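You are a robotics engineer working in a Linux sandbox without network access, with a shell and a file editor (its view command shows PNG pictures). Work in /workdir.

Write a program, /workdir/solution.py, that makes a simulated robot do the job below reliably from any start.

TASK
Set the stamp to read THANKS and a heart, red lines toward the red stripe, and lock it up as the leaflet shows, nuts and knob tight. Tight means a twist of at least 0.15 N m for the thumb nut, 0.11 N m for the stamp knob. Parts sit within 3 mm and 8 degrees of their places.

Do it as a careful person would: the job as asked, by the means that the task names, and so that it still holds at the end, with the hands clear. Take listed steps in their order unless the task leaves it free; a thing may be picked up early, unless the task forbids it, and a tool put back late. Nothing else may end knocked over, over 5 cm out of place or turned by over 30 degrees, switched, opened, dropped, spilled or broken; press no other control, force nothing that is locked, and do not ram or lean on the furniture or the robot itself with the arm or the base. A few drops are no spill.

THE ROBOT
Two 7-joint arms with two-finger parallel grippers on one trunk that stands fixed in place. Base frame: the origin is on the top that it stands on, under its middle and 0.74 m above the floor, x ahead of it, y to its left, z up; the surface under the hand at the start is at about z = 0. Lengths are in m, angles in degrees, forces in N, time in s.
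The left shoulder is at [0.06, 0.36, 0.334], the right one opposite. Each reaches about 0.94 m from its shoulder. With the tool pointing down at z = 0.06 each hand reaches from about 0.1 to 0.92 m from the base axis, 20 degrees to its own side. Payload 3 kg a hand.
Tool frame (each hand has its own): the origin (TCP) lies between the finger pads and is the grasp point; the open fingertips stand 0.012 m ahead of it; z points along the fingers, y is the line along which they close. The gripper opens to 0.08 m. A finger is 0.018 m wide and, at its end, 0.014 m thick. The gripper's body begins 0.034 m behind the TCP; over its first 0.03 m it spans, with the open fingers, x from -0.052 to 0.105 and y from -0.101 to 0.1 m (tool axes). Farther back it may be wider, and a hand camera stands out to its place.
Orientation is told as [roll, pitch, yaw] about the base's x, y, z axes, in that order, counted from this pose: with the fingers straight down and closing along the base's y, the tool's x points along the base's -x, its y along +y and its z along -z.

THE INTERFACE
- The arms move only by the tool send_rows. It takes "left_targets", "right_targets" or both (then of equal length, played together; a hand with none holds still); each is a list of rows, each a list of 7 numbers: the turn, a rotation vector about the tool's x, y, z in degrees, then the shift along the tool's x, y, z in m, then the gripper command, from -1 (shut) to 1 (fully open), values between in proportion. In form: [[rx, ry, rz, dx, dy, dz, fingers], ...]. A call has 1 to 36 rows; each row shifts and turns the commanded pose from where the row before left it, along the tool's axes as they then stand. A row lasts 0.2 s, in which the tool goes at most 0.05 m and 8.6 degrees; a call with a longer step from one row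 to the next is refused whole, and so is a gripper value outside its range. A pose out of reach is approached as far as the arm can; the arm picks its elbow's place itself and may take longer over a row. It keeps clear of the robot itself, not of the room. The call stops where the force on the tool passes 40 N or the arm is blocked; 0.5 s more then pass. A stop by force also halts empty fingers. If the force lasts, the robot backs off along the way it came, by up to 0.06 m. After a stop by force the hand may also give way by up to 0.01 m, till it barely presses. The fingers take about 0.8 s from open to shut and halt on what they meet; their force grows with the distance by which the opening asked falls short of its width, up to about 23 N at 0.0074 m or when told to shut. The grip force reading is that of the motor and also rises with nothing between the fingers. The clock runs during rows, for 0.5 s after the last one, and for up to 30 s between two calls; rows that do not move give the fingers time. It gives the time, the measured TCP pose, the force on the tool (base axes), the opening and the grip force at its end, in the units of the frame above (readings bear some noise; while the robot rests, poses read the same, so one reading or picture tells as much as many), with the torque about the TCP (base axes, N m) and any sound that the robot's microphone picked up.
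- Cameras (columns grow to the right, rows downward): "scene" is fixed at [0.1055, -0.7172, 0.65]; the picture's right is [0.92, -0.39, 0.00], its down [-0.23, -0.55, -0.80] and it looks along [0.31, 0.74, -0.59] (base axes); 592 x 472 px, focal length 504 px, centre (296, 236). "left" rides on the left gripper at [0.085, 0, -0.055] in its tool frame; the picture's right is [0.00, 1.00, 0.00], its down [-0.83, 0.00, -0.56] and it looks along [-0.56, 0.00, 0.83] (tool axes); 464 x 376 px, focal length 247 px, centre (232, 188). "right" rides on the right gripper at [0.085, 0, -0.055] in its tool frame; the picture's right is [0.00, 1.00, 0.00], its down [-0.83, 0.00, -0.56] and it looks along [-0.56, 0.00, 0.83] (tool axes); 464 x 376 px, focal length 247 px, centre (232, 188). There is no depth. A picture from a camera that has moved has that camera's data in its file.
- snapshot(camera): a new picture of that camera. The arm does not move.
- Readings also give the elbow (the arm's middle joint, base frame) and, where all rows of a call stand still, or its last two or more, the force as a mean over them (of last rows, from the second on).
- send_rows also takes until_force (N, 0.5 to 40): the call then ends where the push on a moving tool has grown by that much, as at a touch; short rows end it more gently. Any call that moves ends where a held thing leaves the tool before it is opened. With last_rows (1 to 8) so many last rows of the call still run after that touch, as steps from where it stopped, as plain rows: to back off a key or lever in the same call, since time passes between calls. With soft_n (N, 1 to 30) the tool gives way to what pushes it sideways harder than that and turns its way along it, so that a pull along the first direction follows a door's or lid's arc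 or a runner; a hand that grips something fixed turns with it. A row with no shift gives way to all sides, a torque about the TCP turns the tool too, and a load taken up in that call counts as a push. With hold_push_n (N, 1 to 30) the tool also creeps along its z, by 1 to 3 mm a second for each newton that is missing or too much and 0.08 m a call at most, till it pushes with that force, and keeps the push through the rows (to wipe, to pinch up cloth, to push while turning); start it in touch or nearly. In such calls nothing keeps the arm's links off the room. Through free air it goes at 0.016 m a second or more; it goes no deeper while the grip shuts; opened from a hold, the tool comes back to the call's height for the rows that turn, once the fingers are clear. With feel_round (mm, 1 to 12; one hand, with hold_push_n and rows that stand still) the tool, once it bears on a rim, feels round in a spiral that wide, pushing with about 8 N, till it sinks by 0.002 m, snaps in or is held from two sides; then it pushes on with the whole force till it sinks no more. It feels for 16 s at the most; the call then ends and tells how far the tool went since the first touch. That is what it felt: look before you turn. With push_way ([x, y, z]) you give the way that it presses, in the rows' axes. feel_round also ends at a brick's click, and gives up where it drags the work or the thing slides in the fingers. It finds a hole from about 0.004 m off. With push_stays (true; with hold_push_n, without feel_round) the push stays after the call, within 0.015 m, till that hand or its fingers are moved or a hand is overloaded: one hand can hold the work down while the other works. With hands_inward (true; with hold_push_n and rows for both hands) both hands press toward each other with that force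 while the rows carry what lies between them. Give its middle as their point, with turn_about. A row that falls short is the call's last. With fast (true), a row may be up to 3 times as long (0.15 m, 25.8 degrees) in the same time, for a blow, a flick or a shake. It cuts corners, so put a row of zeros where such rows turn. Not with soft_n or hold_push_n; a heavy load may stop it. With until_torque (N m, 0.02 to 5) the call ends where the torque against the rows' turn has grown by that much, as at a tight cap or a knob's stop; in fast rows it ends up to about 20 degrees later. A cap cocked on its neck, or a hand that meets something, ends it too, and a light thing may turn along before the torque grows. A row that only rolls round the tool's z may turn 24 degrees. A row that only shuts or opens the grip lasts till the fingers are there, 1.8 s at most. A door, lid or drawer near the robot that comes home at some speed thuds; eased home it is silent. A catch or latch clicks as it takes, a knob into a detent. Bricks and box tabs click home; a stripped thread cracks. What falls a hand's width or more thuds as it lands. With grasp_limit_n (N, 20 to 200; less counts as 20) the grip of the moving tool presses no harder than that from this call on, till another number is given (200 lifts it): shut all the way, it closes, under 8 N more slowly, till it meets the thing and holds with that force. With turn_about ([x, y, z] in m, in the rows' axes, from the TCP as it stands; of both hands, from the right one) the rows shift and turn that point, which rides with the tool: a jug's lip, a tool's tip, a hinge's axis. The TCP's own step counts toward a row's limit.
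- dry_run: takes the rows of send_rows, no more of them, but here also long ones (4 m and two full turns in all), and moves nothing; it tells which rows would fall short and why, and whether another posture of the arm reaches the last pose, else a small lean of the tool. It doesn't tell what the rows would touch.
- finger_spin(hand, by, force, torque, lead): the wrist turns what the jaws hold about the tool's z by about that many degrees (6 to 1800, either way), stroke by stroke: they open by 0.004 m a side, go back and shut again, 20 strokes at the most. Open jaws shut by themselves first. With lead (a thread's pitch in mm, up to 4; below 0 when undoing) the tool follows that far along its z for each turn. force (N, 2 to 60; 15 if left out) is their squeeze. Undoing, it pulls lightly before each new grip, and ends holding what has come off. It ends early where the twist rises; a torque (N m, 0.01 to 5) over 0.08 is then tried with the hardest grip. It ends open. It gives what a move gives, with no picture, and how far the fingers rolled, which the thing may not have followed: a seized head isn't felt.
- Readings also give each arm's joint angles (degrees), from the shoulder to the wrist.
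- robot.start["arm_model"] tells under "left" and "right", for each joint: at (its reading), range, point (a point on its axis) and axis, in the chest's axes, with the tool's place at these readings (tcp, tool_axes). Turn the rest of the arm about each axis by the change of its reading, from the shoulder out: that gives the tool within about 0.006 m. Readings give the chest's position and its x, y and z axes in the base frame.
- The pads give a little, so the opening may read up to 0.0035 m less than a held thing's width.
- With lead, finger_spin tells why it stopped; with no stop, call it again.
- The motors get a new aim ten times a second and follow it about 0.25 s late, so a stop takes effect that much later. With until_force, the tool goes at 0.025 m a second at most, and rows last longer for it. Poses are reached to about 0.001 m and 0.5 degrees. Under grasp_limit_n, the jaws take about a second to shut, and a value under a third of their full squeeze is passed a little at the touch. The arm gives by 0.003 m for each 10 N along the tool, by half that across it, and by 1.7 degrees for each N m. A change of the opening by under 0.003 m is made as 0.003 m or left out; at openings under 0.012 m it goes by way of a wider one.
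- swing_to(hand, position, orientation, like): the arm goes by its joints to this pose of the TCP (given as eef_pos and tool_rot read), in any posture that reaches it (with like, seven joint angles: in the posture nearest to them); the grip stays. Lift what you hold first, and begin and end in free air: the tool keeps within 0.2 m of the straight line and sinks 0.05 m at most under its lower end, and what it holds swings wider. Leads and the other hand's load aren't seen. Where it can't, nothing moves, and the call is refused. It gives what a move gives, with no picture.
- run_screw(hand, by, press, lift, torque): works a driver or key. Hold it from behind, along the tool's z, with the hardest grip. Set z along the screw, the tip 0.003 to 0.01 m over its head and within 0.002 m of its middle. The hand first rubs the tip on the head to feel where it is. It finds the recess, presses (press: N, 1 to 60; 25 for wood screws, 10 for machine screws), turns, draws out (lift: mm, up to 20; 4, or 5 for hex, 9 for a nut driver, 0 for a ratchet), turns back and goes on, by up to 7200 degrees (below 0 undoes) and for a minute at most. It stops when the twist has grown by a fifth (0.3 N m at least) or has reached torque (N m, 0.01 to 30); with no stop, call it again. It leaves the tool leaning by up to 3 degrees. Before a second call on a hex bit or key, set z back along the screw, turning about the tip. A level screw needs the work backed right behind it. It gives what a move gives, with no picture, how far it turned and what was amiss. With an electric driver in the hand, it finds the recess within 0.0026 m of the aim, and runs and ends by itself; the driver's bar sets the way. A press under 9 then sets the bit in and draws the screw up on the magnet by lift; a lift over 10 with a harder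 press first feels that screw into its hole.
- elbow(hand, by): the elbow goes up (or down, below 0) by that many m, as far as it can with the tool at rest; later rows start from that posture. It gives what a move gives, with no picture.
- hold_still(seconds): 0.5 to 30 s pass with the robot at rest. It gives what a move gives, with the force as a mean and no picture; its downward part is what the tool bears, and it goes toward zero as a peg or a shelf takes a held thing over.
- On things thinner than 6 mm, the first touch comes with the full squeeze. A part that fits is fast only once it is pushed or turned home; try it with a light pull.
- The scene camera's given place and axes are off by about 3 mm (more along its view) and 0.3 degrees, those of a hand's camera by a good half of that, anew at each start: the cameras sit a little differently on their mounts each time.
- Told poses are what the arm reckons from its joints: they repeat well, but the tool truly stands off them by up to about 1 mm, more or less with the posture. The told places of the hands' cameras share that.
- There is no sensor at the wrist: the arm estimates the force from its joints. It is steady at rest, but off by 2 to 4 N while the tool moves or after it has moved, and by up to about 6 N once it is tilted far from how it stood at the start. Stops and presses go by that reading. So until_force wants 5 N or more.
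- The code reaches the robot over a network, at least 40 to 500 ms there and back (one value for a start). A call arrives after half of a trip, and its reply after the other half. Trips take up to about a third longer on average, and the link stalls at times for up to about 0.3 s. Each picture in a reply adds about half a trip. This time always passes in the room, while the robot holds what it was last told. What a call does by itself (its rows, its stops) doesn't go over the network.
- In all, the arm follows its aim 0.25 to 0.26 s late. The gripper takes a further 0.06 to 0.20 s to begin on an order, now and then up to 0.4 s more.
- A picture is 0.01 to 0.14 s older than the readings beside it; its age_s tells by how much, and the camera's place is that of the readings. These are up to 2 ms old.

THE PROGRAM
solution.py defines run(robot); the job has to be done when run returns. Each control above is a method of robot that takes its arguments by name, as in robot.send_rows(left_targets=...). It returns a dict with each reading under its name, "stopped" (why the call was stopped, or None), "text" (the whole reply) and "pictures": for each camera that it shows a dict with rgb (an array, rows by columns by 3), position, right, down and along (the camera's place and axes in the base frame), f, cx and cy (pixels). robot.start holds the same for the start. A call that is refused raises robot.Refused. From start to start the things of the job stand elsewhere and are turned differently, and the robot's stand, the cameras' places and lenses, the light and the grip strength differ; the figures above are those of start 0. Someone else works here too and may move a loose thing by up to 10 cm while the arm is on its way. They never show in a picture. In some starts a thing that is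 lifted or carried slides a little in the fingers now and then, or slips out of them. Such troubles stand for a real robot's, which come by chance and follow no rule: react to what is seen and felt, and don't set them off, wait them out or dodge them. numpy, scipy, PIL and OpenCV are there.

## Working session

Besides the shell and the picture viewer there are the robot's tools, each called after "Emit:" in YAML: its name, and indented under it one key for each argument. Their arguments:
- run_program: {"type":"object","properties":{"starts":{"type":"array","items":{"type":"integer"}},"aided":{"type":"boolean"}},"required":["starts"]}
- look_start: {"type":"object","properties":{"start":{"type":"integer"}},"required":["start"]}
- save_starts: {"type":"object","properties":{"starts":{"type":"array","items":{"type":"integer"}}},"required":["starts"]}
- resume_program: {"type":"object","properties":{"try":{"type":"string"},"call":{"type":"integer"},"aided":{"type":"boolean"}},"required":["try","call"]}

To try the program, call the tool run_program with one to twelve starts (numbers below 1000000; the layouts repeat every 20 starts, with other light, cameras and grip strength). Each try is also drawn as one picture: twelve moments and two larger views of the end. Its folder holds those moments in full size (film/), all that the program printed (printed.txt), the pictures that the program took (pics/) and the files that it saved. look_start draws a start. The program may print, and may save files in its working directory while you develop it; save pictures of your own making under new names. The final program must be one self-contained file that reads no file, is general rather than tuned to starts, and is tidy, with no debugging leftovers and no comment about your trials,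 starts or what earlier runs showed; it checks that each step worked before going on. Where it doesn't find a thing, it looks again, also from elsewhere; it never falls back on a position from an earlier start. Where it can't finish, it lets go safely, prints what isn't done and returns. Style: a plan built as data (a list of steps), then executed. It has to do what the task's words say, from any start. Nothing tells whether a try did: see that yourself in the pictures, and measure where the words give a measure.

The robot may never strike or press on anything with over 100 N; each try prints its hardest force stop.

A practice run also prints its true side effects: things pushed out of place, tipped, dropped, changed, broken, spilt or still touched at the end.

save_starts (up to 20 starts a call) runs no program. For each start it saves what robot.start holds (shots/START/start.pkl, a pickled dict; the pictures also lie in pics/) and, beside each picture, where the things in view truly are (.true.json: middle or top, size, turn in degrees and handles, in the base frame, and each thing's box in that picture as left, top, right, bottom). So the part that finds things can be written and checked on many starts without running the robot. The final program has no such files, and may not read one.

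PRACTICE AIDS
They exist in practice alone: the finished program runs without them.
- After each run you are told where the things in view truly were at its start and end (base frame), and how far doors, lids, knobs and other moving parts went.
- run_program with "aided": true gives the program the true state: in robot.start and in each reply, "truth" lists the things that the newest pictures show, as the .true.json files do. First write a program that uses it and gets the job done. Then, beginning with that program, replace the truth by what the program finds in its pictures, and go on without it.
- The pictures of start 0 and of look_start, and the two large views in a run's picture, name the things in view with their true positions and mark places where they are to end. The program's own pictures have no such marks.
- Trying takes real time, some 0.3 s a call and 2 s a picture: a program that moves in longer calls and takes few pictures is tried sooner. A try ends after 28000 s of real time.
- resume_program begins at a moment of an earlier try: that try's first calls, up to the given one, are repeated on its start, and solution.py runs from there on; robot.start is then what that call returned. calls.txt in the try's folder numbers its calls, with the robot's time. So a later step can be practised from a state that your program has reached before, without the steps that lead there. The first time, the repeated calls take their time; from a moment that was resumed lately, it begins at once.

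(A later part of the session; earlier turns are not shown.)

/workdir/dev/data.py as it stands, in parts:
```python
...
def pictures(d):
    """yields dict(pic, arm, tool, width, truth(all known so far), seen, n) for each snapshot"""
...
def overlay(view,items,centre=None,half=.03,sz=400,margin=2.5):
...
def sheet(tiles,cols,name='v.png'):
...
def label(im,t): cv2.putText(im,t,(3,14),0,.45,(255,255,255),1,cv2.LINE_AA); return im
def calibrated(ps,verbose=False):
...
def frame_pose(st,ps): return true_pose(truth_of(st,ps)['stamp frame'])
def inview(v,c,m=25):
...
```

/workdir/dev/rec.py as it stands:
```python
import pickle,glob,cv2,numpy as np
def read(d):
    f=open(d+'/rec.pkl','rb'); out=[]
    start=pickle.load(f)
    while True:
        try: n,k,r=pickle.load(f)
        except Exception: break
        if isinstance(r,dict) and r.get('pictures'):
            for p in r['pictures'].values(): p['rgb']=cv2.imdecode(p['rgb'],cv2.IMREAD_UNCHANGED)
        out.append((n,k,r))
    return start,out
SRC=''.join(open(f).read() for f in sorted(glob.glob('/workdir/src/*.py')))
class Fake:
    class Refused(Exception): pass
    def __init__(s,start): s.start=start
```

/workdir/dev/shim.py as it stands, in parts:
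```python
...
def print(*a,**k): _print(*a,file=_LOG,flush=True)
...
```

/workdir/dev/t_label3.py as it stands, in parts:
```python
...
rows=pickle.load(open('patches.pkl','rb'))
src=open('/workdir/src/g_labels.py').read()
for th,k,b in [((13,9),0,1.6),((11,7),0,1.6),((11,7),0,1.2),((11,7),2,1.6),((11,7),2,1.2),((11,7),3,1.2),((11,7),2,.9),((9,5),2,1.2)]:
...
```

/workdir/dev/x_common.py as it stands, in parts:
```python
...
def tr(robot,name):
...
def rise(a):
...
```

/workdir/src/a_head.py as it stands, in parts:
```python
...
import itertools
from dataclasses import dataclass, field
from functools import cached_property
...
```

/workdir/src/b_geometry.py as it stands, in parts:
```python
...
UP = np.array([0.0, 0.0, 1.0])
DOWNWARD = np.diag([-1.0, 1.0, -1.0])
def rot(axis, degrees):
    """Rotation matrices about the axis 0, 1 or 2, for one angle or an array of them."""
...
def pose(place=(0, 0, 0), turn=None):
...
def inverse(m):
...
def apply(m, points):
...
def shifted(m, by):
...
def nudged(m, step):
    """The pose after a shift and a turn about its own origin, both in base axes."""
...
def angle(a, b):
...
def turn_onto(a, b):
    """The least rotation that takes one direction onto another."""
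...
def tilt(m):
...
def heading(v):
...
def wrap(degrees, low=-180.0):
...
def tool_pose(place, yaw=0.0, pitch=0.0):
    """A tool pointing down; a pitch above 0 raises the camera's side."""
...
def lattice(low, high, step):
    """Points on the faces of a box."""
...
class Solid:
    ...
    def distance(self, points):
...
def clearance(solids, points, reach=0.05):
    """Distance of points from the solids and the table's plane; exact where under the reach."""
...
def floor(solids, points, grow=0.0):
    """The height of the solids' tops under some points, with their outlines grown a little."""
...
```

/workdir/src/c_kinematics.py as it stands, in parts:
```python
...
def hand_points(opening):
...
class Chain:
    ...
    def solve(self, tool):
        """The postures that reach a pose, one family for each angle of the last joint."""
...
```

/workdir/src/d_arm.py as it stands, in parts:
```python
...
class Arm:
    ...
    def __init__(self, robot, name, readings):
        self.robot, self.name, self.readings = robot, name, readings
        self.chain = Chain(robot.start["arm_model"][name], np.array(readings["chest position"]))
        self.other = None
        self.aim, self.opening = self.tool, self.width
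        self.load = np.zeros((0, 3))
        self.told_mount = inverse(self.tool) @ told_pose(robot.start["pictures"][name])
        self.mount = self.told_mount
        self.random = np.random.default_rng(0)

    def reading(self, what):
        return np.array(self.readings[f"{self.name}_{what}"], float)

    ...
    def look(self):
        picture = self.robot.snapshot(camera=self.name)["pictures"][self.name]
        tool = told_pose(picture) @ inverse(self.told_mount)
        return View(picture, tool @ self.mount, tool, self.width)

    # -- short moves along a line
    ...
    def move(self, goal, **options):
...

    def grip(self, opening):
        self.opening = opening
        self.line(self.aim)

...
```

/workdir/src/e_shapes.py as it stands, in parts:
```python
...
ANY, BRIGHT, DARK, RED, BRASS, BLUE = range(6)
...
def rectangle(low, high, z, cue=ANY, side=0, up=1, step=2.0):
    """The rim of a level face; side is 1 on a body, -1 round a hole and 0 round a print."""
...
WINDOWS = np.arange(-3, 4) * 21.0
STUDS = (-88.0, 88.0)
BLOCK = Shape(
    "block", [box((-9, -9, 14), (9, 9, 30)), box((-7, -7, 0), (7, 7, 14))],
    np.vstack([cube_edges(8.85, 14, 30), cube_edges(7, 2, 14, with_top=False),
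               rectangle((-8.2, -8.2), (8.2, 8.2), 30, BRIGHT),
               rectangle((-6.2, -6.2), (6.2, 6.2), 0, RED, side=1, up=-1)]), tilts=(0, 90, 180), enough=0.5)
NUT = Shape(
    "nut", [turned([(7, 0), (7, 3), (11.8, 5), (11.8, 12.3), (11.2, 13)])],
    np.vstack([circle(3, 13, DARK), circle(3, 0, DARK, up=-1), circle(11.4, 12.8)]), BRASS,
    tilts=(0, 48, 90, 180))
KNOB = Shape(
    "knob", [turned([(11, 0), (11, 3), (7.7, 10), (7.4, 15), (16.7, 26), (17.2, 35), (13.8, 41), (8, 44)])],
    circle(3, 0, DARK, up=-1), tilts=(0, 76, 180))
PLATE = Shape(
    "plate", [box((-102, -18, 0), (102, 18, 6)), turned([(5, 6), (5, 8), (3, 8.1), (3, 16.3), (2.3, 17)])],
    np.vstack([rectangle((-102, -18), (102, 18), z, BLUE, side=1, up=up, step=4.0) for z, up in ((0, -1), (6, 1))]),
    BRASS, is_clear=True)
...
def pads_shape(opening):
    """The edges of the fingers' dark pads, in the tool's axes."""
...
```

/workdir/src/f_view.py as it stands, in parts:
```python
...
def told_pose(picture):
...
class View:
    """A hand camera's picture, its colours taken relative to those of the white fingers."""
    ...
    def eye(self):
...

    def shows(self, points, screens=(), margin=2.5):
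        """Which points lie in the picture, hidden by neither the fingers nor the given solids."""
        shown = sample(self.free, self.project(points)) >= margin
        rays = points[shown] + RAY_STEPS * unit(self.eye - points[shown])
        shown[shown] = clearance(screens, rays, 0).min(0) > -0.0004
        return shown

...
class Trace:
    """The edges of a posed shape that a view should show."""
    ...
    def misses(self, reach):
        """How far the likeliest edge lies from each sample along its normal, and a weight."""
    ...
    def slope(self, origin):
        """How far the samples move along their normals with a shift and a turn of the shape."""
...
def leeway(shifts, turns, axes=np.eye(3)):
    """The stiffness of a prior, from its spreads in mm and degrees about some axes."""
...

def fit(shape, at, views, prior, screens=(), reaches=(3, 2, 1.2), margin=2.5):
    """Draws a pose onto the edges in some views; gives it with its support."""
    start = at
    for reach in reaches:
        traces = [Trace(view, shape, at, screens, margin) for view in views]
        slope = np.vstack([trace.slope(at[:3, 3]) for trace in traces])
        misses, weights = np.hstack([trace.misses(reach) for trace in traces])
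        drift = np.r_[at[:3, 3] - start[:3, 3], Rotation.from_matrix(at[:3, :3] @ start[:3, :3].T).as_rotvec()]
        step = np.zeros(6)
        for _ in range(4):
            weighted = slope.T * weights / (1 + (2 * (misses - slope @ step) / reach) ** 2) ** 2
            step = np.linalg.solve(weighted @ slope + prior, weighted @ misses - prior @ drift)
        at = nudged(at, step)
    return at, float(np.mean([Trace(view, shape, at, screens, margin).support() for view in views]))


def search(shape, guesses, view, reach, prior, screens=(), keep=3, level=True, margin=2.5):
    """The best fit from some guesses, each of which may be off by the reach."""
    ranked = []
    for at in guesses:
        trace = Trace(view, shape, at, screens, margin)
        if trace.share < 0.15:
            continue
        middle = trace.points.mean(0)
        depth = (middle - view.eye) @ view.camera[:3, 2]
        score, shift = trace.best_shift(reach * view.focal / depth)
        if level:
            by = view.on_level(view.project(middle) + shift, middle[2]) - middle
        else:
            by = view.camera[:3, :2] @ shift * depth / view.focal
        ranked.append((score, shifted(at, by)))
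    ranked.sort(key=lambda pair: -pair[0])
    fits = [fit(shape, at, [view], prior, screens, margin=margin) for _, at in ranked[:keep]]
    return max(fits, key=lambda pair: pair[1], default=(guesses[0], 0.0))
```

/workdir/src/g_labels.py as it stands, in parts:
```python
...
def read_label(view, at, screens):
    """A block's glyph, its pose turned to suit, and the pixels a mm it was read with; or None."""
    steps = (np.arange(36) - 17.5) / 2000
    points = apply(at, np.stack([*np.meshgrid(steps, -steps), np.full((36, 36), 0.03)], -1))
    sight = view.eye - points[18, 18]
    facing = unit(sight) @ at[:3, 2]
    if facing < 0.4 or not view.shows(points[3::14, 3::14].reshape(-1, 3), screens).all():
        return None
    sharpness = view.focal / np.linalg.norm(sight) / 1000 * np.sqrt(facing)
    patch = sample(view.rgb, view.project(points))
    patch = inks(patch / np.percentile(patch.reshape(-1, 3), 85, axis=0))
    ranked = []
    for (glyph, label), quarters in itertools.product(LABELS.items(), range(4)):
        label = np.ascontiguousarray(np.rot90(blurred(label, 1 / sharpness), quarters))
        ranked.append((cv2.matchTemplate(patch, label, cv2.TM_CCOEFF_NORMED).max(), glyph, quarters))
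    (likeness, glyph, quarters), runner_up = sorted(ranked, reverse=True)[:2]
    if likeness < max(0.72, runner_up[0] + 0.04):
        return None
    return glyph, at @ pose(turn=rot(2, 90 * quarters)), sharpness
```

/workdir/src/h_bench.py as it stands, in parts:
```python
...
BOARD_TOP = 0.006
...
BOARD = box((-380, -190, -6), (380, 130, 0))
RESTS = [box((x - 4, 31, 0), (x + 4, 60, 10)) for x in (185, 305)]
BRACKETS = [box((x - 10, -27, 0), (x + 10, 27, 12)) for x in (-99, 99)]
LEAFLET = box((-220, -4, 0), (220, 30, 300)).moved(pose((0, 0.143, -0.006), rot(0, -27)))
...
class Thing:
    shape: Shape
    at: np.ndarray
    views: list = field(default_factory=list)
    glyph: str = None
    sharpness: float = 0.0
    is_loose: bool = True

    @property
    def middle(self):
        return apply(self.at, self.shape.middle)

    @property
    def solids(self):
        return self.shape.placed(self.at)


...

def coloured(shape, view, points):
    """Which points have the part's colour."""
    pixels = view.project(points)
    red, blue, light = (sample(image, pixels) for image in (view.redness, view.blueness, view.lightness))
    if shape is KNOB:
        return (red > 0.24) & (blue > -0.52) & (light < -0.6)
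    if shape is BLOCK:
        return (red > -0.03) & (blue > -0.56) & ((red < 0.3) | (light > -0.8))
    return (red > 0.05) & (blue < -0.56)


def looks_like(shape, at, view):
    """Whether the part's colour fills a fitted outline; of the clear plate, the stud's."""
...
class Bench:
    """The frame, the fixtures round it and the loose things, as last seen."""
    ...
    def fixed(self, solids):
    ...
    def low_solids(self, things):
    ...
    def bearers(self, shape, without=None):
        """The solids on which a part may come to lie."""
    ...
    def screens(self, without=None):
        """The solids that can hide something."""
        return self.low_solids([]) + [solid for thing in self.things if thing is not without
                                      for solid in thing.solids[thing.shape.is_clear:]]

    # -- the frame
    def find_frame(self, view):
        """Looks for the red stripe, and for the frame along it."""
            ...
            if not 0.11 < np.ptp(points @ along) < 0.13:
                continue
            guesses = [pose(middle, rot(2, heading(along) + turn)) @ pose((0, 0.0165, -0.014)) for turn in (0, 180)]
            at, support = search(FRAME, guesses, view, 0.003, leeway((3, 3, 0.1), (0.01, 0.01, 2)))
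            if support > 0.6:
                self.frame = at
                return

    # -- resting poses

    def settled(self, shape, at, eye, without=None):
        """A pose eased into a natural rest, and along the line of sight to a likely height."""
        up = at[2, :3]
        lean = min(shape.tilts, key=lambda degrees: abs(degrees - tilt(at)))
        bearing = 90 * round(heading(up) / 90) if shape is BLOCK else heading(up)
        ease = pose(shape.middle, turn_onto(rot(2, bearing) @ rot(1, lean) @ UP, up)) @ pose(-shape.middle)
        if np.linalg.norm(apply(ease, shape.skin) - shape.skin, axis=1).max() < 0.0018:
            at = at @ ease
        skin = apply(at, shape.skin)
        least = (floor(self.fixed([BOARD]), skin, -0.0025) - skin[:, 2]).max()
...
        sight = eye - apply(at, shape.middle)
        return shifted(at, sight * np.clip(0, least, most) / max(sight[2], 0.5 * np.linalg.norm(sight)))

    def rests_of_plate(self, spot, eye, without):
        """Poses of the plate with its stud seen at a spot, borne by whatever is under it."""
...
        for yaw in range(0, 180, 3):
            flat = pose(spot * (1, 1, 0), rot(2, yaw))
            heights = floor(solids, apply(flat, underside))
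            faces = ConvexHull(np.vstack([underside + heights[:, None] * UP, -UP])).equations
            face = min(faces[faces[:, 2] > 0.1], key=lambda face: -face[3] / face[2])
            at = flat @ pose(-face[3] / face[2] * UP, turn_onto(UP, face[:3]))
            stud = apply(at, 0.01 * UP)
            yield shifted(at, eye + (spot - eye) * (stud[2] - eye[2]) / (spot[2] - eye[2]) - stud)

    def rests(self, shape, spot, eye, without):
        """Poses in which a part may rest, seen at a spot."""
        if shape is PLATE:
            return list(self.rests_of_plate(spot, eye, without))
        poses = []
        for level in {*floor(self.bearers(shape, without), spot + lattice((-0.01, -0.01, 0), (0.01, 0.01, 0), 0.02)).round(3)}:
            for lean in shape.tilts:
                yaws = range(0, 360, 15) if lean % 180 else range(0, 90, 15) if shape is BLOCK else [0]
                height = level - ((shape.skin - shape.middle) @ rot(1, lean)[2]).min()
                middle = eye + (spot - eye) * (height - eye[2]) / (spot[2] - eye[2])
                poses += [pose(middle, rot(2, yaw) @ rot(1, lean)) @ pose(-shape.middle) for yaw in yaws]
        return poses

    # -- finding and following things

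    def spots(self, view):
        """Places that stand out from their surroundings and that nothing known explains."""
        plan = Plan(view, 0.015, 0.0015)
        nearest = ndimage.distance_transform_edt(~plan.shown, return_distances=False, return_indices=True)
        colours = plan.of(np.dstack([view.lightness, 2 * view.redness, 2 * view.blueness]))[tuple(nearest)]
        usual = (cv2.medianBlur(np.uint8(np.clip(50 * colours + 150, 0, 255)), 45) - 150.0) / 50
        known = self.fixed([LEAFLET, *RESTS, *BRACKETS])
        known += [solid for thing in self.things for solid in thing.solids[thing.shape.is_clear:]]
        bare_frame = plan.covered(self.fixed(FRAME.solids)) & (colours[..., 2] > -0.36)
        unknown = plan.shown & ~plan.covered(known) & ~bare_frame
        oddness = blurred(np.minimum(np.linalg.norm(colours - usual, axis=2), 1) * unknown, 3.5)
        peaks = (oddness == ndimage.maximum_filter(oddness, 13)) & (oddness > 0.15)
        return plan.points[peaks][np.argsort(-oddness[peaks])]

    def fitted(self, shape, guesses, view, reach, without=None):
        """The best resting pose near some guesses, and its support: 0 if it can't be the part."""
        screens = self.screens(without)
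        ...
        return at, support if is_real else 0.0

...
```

View /workdir/v.png

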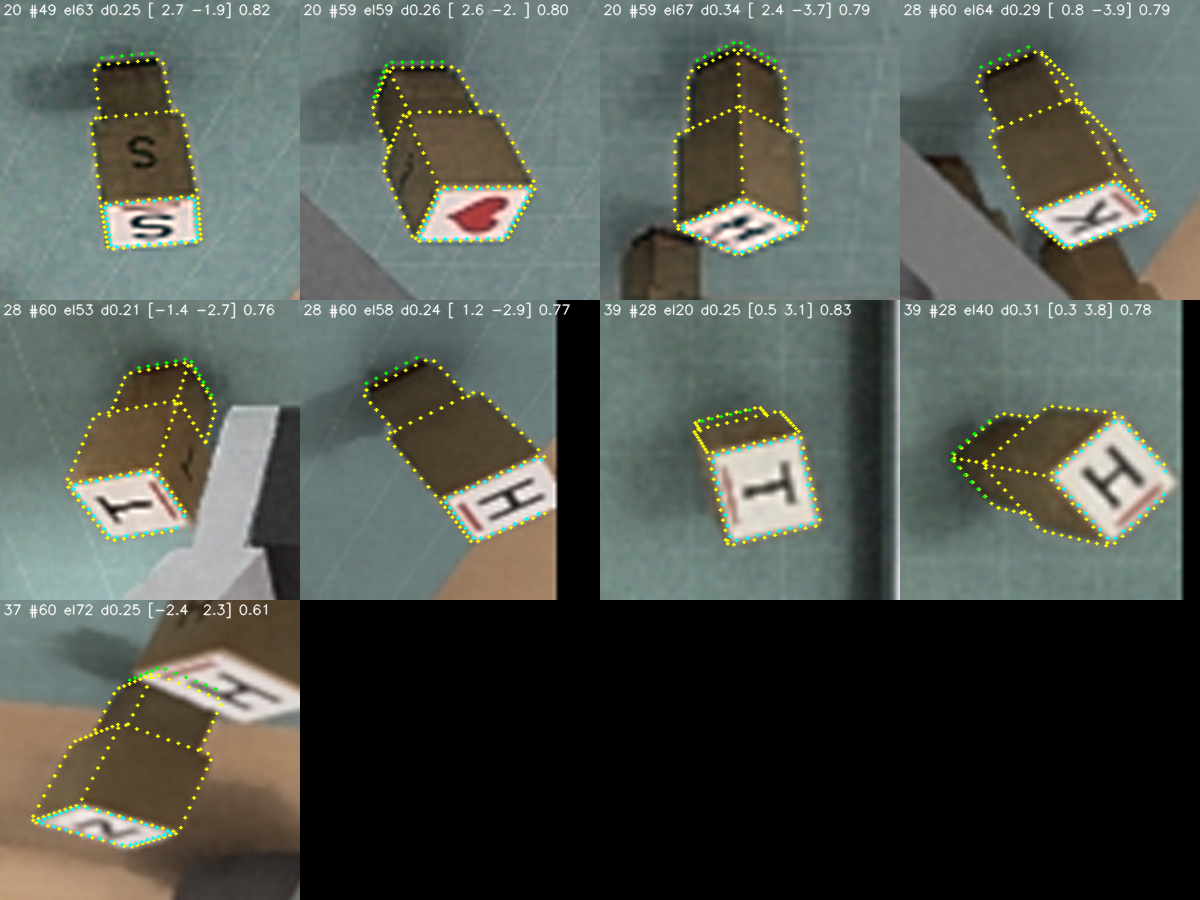

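```bash
cd /workdir; python3 - <<'E'
p='/workdir/src/f_view.py'; s=open(p).read()
a=s.index('def fit(shape'); b=s.index('def search')
s=s[:a]+'''def fit(shape, at, view, prior, screens=(), reaches=(3, 2, 1.2), margin=2.5):
    """Draws a pose onto the edges in a view; gives it with its support."""
    start = at
    for reach in reaches:
        trace = Trace(view, shape, at, screens, margin)
        slope, (misses, weights) = trace.slope(at[:3, 3]), trace.misses(reach)
        drift = np.r_[at[:3, 3] - start[:3, 3], Rotation.from_matrix(at[:3, :3] @ start[:3, :3].T).as_rotvec()]
        step = np.zeros(6)
        for _ in range(4):
            weighted = slope.T * weights / (1 + (2 * (misses - slope @ step) / reach) ** 2) ** 2
            step = np.linalg.solve(weighted @ slope + prior, weighted @ misses - prior @ drift)
        at = nudged(at, step)
    return at, Trace(view, shape, at, screens, margin).support()


'''+s[b:]
s=s.replace("fit(shape, at, [view], prior","fit(shape, at, view, prior")
s=s.replace('''    def shows(self''','''    def doubt(self, point):
        """How far off this view may place something that rests at a point."""
        sight = self.eye - point
        return 0.001 + 0.008 * (sight @ sight) / max(sight[2], 0.001)

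    def shows(self''')
open(p,'w').write(s)

p='/workdir/src/h_bench.py'; s=open(p).read()
s=s.replace("    views: list = field(default_factory=list)\n","    doubt: float = 1.0\n")
a=s.index('    # -- resting poses'); b=s.index('    # -- finding and following')
s=s[:a]+'''    # -- resting poses

    def settled(self, shape, at, eye, without=None):
        """A pose eased into a natural rest, and along the line of sight to a likely height."""
        up = at[2, :3]
        lean = min(shape.tilts, key=lambda degrees: abs(degrees - tilt(at)))
        bearing = 90 * round(heading(up) / 90) if shape is BLOCK else heading(up)
        ease = pose(shape.middle, turn_onto(rot(2, bearing) @ rot(1, lean) @ UP, up)) @ pose(-shape.middle)
        if apart(shape, at @ ease, at) < 0.0014:
            at = at @ ease
        skin = apply(at, shape.skin)
        least = (floor(self.fixed([BOARD]), skin, -0.0025) - skin[:, 2]).max()
        most = (floor(self.bearers(shape, without), skin, 0.0025) - skin[:, 2]).max()
        sight = eye - apply(at, shape.middle)
        return shifted(at, sight * np.clip(0, least, most) / max(sight[2], 0.5 * np.linalg.norm(sight)))

    def rests_of_plate(self, stud, eye, yaws, without):
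        """Poses of the plate with its stud seen at a place, borne by whatever is under it."""
        underside, solids = PLATE.skin[PLATE.skin[:, 2] < 0.001], self.bearers(PLATE, without)
        poses = []
        for yaw, grow in itertools.product(yaws, (-0.002, 0.002)):
            flat = pose(stud * (1, 1, 0), rot(2, yaw))
            heights = floor(solids, apply(flat, underside), grow)
            faces = ConvexHull(np.vstack([underside + heights[:, None] * UP, -UP])).equations
            face = min(faces[faces[:, 2] > 0.1], key=lambda face: -face[3] / face[2])
            at = flat @ pose(-face[3] / face[2] * UP, turn_onto(UP, face[:3]))
            middle = apply(at, PLATE.middle)
            at = shifted(at, towards(eye, stud, middle[2]) - middle)
            if not poses or apart(PLATE, at, poses[-1]) > 0.001:
                poses.append(at)
        return poses

    def rests(self, shape, spot, eye, without):
        """Poses in which a part may rest, seen at a spot."""
        if shape is PLATE:
            return self.rests_of_plate(spot, eye, range(0, 180, 3), without)
        poses, under = [], spot + lattice((-0.01, -0.01, 0), (0.01, 0.01, 0), 0.02)
        for level, lean in itertools.product({*floor(self.bearers(shape, without), under).round(3)}, shape.tilts):
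            yaws = range(0, 360, 15) if lean % 180 else range(0, 90, 15) if shape is BLOCK else [0]
            middle = towards(eye, spot, level - ((shape.skin - shape.middle) @ rot(1, lean)[2]).min())
            poses += [pose(middle, rot(2, yaw) @ rot(1, lean)) @ pose(-shape.middle) for yaw in yaws]
        return poses

'''+s[b:]
a=s.index('    def fitted')
s=s[:a]+'''    def fitted(self, shape, guesses, view, reach, without):
        """The best resting pose near some guesses, and its support: 0 if it can't be the part."""
        screens, tipping = self.screens(without), 0.3 if shape is PLATE else 3
        at, _ = search(shape, guesses, view, reach, leeway((5, 5, 0.5), (tipping, tipping, 8)), screens)
        at = self.settled(shape, at, view.eye, without)
        at, support = fit(shape, at, view, leeway((3, 3, 0.1), (0.1, 0.1, 5)), screens, (2, 1.2))
        core = apply(at, (shape.middle + shape.skin) / 2)
        is_real = (Trace(view, shape, at, screens).share > 0.5 and looks_like(shape, at, view)
                   and clearance(screens, core).min() > -0.001)
        return at, support if is_real else 0.0

    def identified(self, spot, view, without=None):
        """The part that best explains a spot, with its pose and support."""
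        around = spot + np.array(list(itertools.product(range(-14, 15, 2), range(-14, 15, 2), [0]))) / 1000
        best = None, None, 0.0
        for shape, cells, reach in ((BLOCK, 20, 0.016), (NUT, 30, 0.012), (KNOB, 40, 0.02), (PLATE, 6, 0.005)):
            if coloured(shape, view, around).sum() >= cells:
                at, support = self.fitted(shape, self.rests(shape, spot, view.eye, without), view, reach, without)
                if support > max(shape.enough, best[2]):
                    best = shape, at, support
        return best

    def record(self, thing, at, view):
        """Takes a sighting, unless a better one of the thing in the same place is known."""
        doubt = view.doubt(apply(at, thing.shape.middle))
        if apart(thing.shape, at, thing.at) > 1.5 * max(doubt, thing.doubt):
            thing.doubt, thing.sharpness = 1.0, 0.0
        reading = read_label(view, at, self.screens(thing)) if thing.shape is BLOCK else None
        if reading and reading[2] > 0.7 * thing.sharpness:
            thing.glyph, quarters, thing.sharpness = reading
            at, thing.at = at @ quarters, thing.at @ quarters
        if doubt < 1.2 * thing.doubt:
            thing.at, thing.doubt = at, doubt

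    def follow(self, thing, view):
        """Fits a known thing anew where a view shows its place, and forgets it if it is gone."""
        shape, guesses = thing.shape, [thing.at]
        share, doubt = Trace(view, shape, thing.at, self.screens(thing)).share, view.doubt(thing.middle)
        if share < 0.55 or doubt > 0.0045:
            return
        if shape is PLATE:
            guesses = self.rests_of_plate(thing.middle, view.eye, [heading(thing.at[:3, 0])], thing)
        at, support = self.fitted(shape, guesses, view, 0.004, thing)
        if support < 0.75:
            other, other_at, other_support = self.identified(thing.middle, view, thing)
            if other_support > support + 0.06:
                at, support = other_at, other_support
                thing.shape, thing.at, thing.doubt, thing.sharpness = other, at, 1.0, 0.0
        if support > thing.shape.enough - 0.1:
            self.record(thing, at, view)
        elif share > 0.75:
            self.things.remove(thing)

    def notice(self, view):
        """Brings what is known up to date with a view."""
        if self.frame is None:
            self.find_frame(view)
        if self.frame is None:
            return
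        for thing in [thing for thing in self.things if thing.is_loose]:
            self.follow(thing, view)
        for spot in self.spots(view):
            if view.shows(spot[None], self.screens())[0] or not view.shows(spot[None], self.low_solids([]))[0]:
                shape, at, _ = self.identified(spot, view)
                if shape:
                    self.things.append(Thing(shape, at))
                    self.record(self.things[-1], at, view)
'''
s=s.replace('''def coloured(shape''','''def towards(eye, point, height):
    """The point at some height on the line from an eye through a point."""
    return eye + (point - eye) * (height - eye[2]) / (point[2] - eye[2])


def apart(shape, a, b):
    """The mean distance between a part's points in two poses."""
    return np.linalg.norm(apply(a, shape.skin) - apply(b, shape.skin), axis=1).mean()


def coloured(shape''')
s=s.replace("return (red > 0.05) & (blue < -0.56)","return (red > -0.05) & (blue < -0.48)")
open(p,'w').write(s)
p='/workdir/src/g_labels.py'; s=open(p).read()
s=s.replace("return glyph, at @ pose(turn=rot(2, 90 * quarters)), sharpness","return glyph, pose(turn=rot(2, 90 * quarters)), sharpness")
s=s.replace("A block's glyph, its pose turned to suit, and the pixels a mm it was read with; or None.","A block's glyph, the turn that sets it upright, and the pixels a mm it was read with; or None.")
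open(p,'w').write(s)
E
cd dev; export OMP_NUM_THREADS=1; python3 t_bench.py 29 20 34 38 39 > l1 2>&1 & python3 t_bench.py 25 28 37 22 24 > l2 2>&1; wait; cat l1 l2 | cut -c1-420
```

```text
29 11 27s n 13 med err 1.0 ['heart block e[ 0.2  1.2 -0. ] tilt 90/90 dyaw 0 None', 'letter k block e[ 0.1  1.3 -0. ] tilt 90/90 dyaw 0 None']  []
29 25 52s n 12 med err 0.9 ['heart block e[-0.1  1.3 -0. ] tilt 90/90 dyaw 0 None'] MISSING ['letter k block']
20 11 23s n 13 med err 0.6 []  []
20 23 40s n 13 med err 0.7 []  []
34 11 24s n 13 med err 0.7 ['heart block e[0.3 0.8 0. ] tilt 90/90 dyaw 0 None']  []
34 23 39s n 13 med err 1.2 ['heart block e[-0.5  0.4 -0. ] tilt 90/90 dyaw 0 None']  []
38 11 20s n 13 med err 0.5 []  []
38 23 32s n 12 med err 0.7 ['locking plate e[-0.   2.9 -0.4] tilt 6/6 dyaw 0 None'] MISSING ['letter s block']
39 10 25s n 13 med err 1.1 ['letter t block e[ 0.5  3.1 -0. ] tilt 0/0 dyaw -0 T']  []
25 11 26s n 13 med err 0.9 ['thumb nut e[-0.   1.2 -1.2] tilt 48/52 dyaw 0 None']  []
25 23 34s n 13 med err 1.4 ['stamp knob e[ 3.  -0.9  1. ] tilt 76/74 dyaw 0 None', 'thumb nut e[ 0.7  1.4 -1.2] tilt 48/52 dyaw 0 None']  []
28 11 22s n 13 med err 0.4 []  []
28 22 34s n 13 med err 0.3 ['letter t block e[-1.4 -2.7 -0. ] tilt 0/0 dyaw -0 T']  []
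37 11 23s n 13 med err 0.9 []  []
37 23 34s n 13 med err 1.0 []  []
22 4 10s n 9 med err 0.6 [] MISSING ['locking plate', 'thumb nut', 'thumb nut', 'stamp knob']
24 4 12s n 9 med err 1.1 [] MISSING ['locking plate', 'thumb nut', 'thumb nut', 'stamp knob']
```

```bash
cd /workdir; python3 - <<'E'
p='/workdir/src/h_bench.py'; s=open(p).read()
s=s.replace('''        return self.low_solids([]) + [solid for thing in self.things if thing is not without
                                      for solid in thing.solids[thing.shape.is_clear:]]
''','''        return self.low_solids([]) + self.opaque(without)

    def opaque(self, without=None):
        return [solid for thing in self.things if thing is not without for solid in thing.solids[thing.shape.is_clear:]]
''')
s=s.replace('''        known = self.fixed([LEAFLET, *RESTS, *BRACKETS])
        known += [solid for thing in self.things for solid in thing.solids[thing.shape.is_clear:]]
''','''        known = self.fixed([LEAFLET, *RESTS, *BRACKETS]) + self.opaque()
''')
s=s.replace("if view.shows(spot[None], self.screens())[0] or not view.shows(spot[None], self.low_solids([]))[0]:","if view.shows(spot[None], self.opaque())[0]:")
open(p,'w').write(s)
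E
cd dev; cat > t_lying.py <<'E'
from data import *
st,ps=pictures('/workdir/runs/016_start29'); calibrated(ps)
b=Bench(); b.frame=frame_pose(st,ps)
for P in ps[:6]: b.notice(P['view'])
L=[t for t in b.things if tilt(t.at)>45 and t.shape is BLOCK]
tiles=[]
for P in ps:
    v=P['view']; c=(L[0].middle+L[1].middle)/2
    if not inview(v,c,10) or v.doubt(c)>.0045: continue
    its=[];tx=''
    for t in L:
        at,su=b.fitted(BLOCK,[t.at],v,.004,t); tr=Trace(v,BLOCK,at,b.screens(t)); r=read_label(v,at,b.screens(t))
        its.append((BLOCK,at,b.screens(t))); tx+=f' {su:.2f}/{tr.support():.2f}/{tr.share:.1f}{r[0] if r else ""}'
    tiles.append(label(overlay(v,its,c,.04,400),f"#{P['n']}"+tx))
sheet(tiles[:12],4)
E
python3 t_lying.py
```

```text
(no output)
```

View /workdir/v.png

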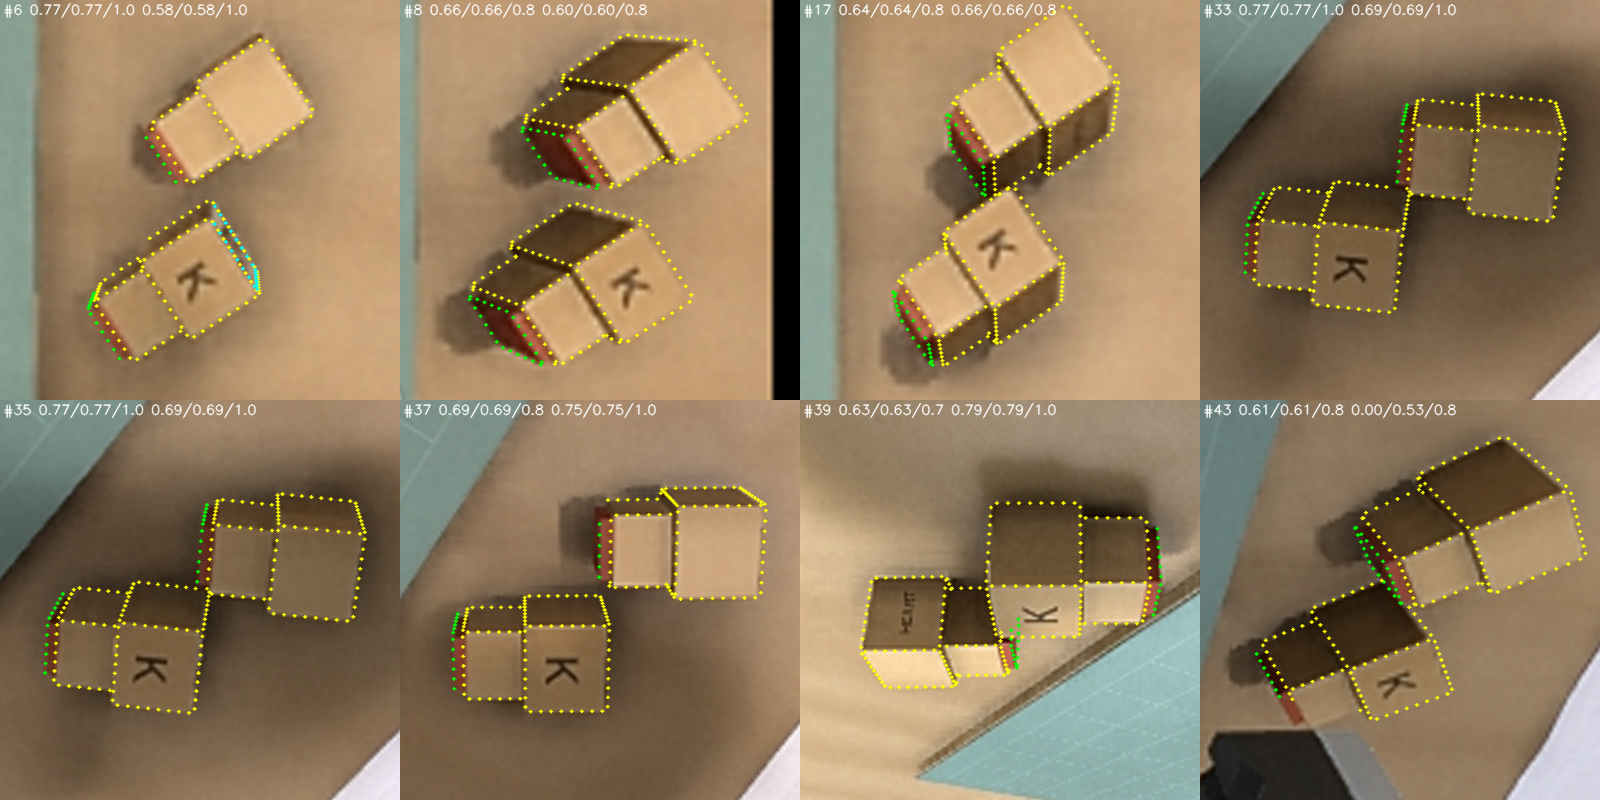

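```bash
cd /workdir; python3 - <<'E'
p='/workdir/src/h_bench.py'; s=open(p).read()
s=s.replace("return (red > -0.03) & (blue > -0.56) & ((red < 0.3) | (light > -0.8))","return (red > -0.03) & ((blue > -0.58) | (light < -1.1))")
open(p,'w').write(s)
p='/workdir/src/e_shapes.py'; s=open(p).read()
s=s.replace("rectangle((-6.2, -6.2), (6.2, 6.2), 0, RED","rectangle((-6.4, -6.4), (6.4, 6.4), 0.8, RED")
open(p,'w').write(s)

p='/workdir/src/d_arm.py'; s=open(p).read()
s=s.replace('''        self.told_mount = inverse(self.tool) @ told_pose(robot.start["pictures"][name])
        self.mount = self.told_mount
        self.random = np.random.default_rng(0)
''','''        self.random = np.random.default_rng(0)
        self.mount = self.told_mount = inverse(self.tool) @ told_pose(robot.start["pictures"][name])
        self.pad_offsets = []
''')
s=s.replace('''        return View(picture, tool @ self.mount, tool, self.width)
''','''        if len(self.pad_offsets) < 3 and self.width > 0.07:
            self.calibrate(View(picture, tool, self.told_mount, self.width))
        return View(picture, tool, self.mount, self.width)

    def calibrate(self, view):
        """Corrects the camera's place on the hand by where it sees the finger pads."""
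        guesses = [shifted(view.tool, far * view.camera[:3, 2]) for far in np.linspace(-0.01, 0.01, 41)]
        at, support = search(pads_shape(view.opening), guesses, view, 0.005, leeway(4, 0.001), level=False, margin=0)
        if support > 0.7:
            self.pad_offsets.append(apply(inverse(view.tool), at[:3, 3]))
            self.mount = shifted(self.told_mount, -np.median(self.pad_offsets, axis=0))
''')
s=s.replace('''    def grip(self, opening):''','''    def rise(self, by):
        self.move(shifted(self.aim, by * UP), step=0.015)

    def grip(self, opening):''')
open(p,'w').write(s)
E
cat > src/i_plan.py <<'E'


# ---------------------------------------------------------------- the plan

@dataclass
class Step:
    """A part and its place in the frame's axes; lengths in mm."""
    title: str
    shape: Shape
    place: tuple
    entry: float
    glyph: str = None
    thread: float = 0.0
    torque: float = 0.0


# entry: how far above its place the part first meets the stamp; thread: how far it then screws down.
PLAN = [
    *(Step(f"set the {glyph} block", BLOCK, (x, 0, 0), entry=14, glyph=glyph)
      for glyph, x in zip([*"THANKS", HEART], WINDOWS)),
    Step("lay the plate over the studs", PLATE, (0, 0, 30), entry=15),
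    Step("tighten the first thumb nut", NUT, (STUDS[0], 0, 42), entry=3, thread=6, torque=0.24),
    Step("tighten the second thumb nut", NUT, (STUDS[1], 0, 42), entry=3, thread=6, torque=0.24),
    Step("tighten the knob", KNOB, (0, 0, 44), entry=3, thread=6, torque=0.2)]
E
cat > src/j_grips.py <<'E'


# ---------------------------------------------------------------- choosing grips and places

# For each part: the height on its axis where the TCP goes, its width there, and how much higher will do.
GRIPS = {BLOCK: (0.029, 0.018, 0.008), NUT: (0.011, 0.0236, 0.007),
         KNOB: (0.034, 0.034, 0.004), PLATE: (0.008, 0.036, 0.007)}
OPEN = 0.08
HOVER = 0.05
LEAST_ROOM = 0.001
PITCHES = (-46, 58)
SEATING_LEAN = 16


@dataclass
class Reach:
    """A pose of the tool, with the posture in which an arm comes to it."""
    cost: float
    tool: np.ndarray
    opening: float = OPEN
    arm: Arm = None
    posture: np.ndarray = None
    width: float = 0.0


def hand_room(tool, opening, solids):
    return clearance(solids, apply(tool, hand_points(opening)), 0.02).min()


def reached(arm, options, solids, rise, near=None, enough=4):
    """The best of some tool poses that an arm can come down to from above, or None."""
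    found = []
    for option in sorted(options, key=lambda option: option.cost):
        if hand_room(option.tool, option.opening, solids) < LEAST_ROOM:
            continue
        tools = [shifted(option.tool, rise * UP), option.tool] if rise else [option.tool]
        posture, strain = arm.posture(tools, solids, near)
        if posture is not None:
            found.append(replace(option, cost=option.cost + strain, arm=arm, posture=posture))
        if len(found) == enough:
            break
    return min(found, key=lambda reach: reach.cost, default=None)


def closing_lines(thing):
    """Level lines along which the fingers can close on a thing: (direction, grip point, width, pitches)."""
    height, width, _ = GRIPS[thing.shape]
    axes, point, lean = thing.at[:3, :3].T, apply(thing.at, height * UP), tilt(thing.at)
    pitches = range(-45, 56, 5) if lean > 20 else range(-20, 31, 10)
    if thing.shape is PLATE:
        lines = [axes[1]]
    elif thing.shape is BLOCK:
        lines = [axis for axis in axes[:2] if abs(axis[2]) < 0.5]
    elif 6 < lean < 174:
        lines = [np.cross(axes[2], UP)]
    else:
        lines = rot(2, np.arange(0, 180, 22.5))[:, 0]
    ways = [(line, point, width, pitches) for line in lines]
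    if thing.shape is BLOCK and abs(lean - 90) < 20:
        ways.append((axes[2], thing.middle + 0.003 * UP, 0.03, [0]))
    return ways


def grips(thing, solids):
    """The grips on a thing that leave the hand clear, the most natural first."""
    found = []
    for (line, point, width, pitches), side in itertools.product(closing_lines(thing), (-90, 90)):
        yaw, lifts = wrap(heading(line) + side), np.arange(0, GRIPS[thing.shape][2] + 0.0005, 0.001)
        for pitch, spare in itertools.product(pitches, (0.014, 0.006)):
            tool = tool_pose(point, yaw, pitch)
            hand = apply(tool, hand_points(width + spare))
            clear = lifts[clearance(solids, hand + lifts[:, None, None] * UP, 0.01).min(1) > LEAST_ROOM + 0.0003]
            if len(clear) and not (found and np.allclose(found[-1].tool, shifted(tool, clear[0] * UP))):
                cost = abs(pitch) / 12 + abs(yaw) / 360 + 150 * clear[0] + 60 * (0.014 - spare)
                found.append(Reach(cost, shifted(tool, clear[0] * UP), width + spare, width=width))
    return sorted(found, key=lambda grip: grip.cost)


def seats(step, frame, hold):
    """Tool poses that put a held part in its place."""
    turns = {BLOCK: [0], PLATE: [0, 180]}.get(step.shape, range(0, 360, 30))
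    tools = [frame @ pose(np.array(step.place) / 1000, rot(2, turn)) @ inverse(hold) for turn in turns]
    lean = angle(tools[0][:3, 2], -UP)
    return [Reach(lean / 8, tool, GRIPS[step.shape][1] + 0.007) for tool in tools if lean < SEATING_LEAN]


def free_spots(bench, thing):
    """Some open places on the board near a thing, with their costs."""
    grid = np.array(list(itertools.product(range(-330, 331, 20), range(-150, 91, 20), [0]))) / 1000
    spots = apply(bench.frame, grid)
    room = np.min([solid.distance(spots + 0.008 * UP) for solid in bench.solids(thing)
                   if solid.at[2, 3] > BOARD_TOP], axis=0)
    far = np.linalg.norm((spots - thing.middle)[:, :2], axis=1)
    costs = 3 * far + 40 * np.maximum(0, 0.08 - room) + 10 * np.maximum(0, np.abs(spots[:, 1]) - 0.28)
    chosen = []
    for index in np.argsort(costs):
        if all(np.linalg.norm(spots[index] - other) > 0.07 for other, _ in chosen) and len(chosen) < 8:
            chosen.append((spots[index], costs[index]))
    return chosen


def set_downs(shape, hold, lean, spots, solids, opening):
    """Tool poses that set a held part down on one of the spots with the given tilt."""
    axis = DOWNWARD @ hold[:3, 2]
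    if abs(axis[1]) > 0.7:
        pitches = [0] if lean == 90 else []
    else:
        pitches = {wrap(side * lean - np.degrees(np.arctan2(axis[0], axis[2]))) for side in (-1, 1)}
    options, others = [], [solid for solid in solids if solid.at[2, 3] > BOARD_TOP]
    for pitch, yaw in itertools.product([p for p in pitches if PITCHES[0] < p < PITCHES[1]], range(-180, 180, 30)):
        tool = tool_pose((0, 0, 0), yaw, pitch)
        skin, middle = apply(tool @ hold, shape.skin), apply(tool @ hold, shape.middle)
        shift = -np.array([middle[0], middle[1], skin[:, 2].min()])
        if (apply(tool, hand_points(opening)) + shift)[:, 2].min() < 0:
            break
        for spot, cost in spots:
            outline = (skin + shift + spot)[::3]
            if min(solid.distance(outline).min() for solid in others) > 0.02 and floor(solids, outline).min() > 0:
                facing = abs((tool @ hold)[0, 2])
                options.append(Reach(cost + abs(pitch) / 12 + 2 * facing, shifted(tool, shift + spot + 0.001 * UP), opening))
    return options
E
sed -i 's/from dataclasses import dataclass, field/from dataclasses import dataclass, field, replace/' src/a_head.py
python3 - <<'E'
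p='/workdir/src/c_kinematics.py'; s=open(p).read()
print(len(s))
E
cd dev; python3 - <<'E'
from data import *
print(len(hand_points(.03)),[len(s.skin) for s in (BLOCK,NUT,KNOB,PLATE)],[s.middle for s in (BLOCK,NUT,KNOB,PLATE)])
E
```

```text
5012
634 [112, 60, 96, 550] [array([0.   , 0.   , 0.015]), array([0.    , 0.    , 0.0065]), array([0.   , 0.   , 0.022]), array([0.    , 0.    , 0.0085])]
```

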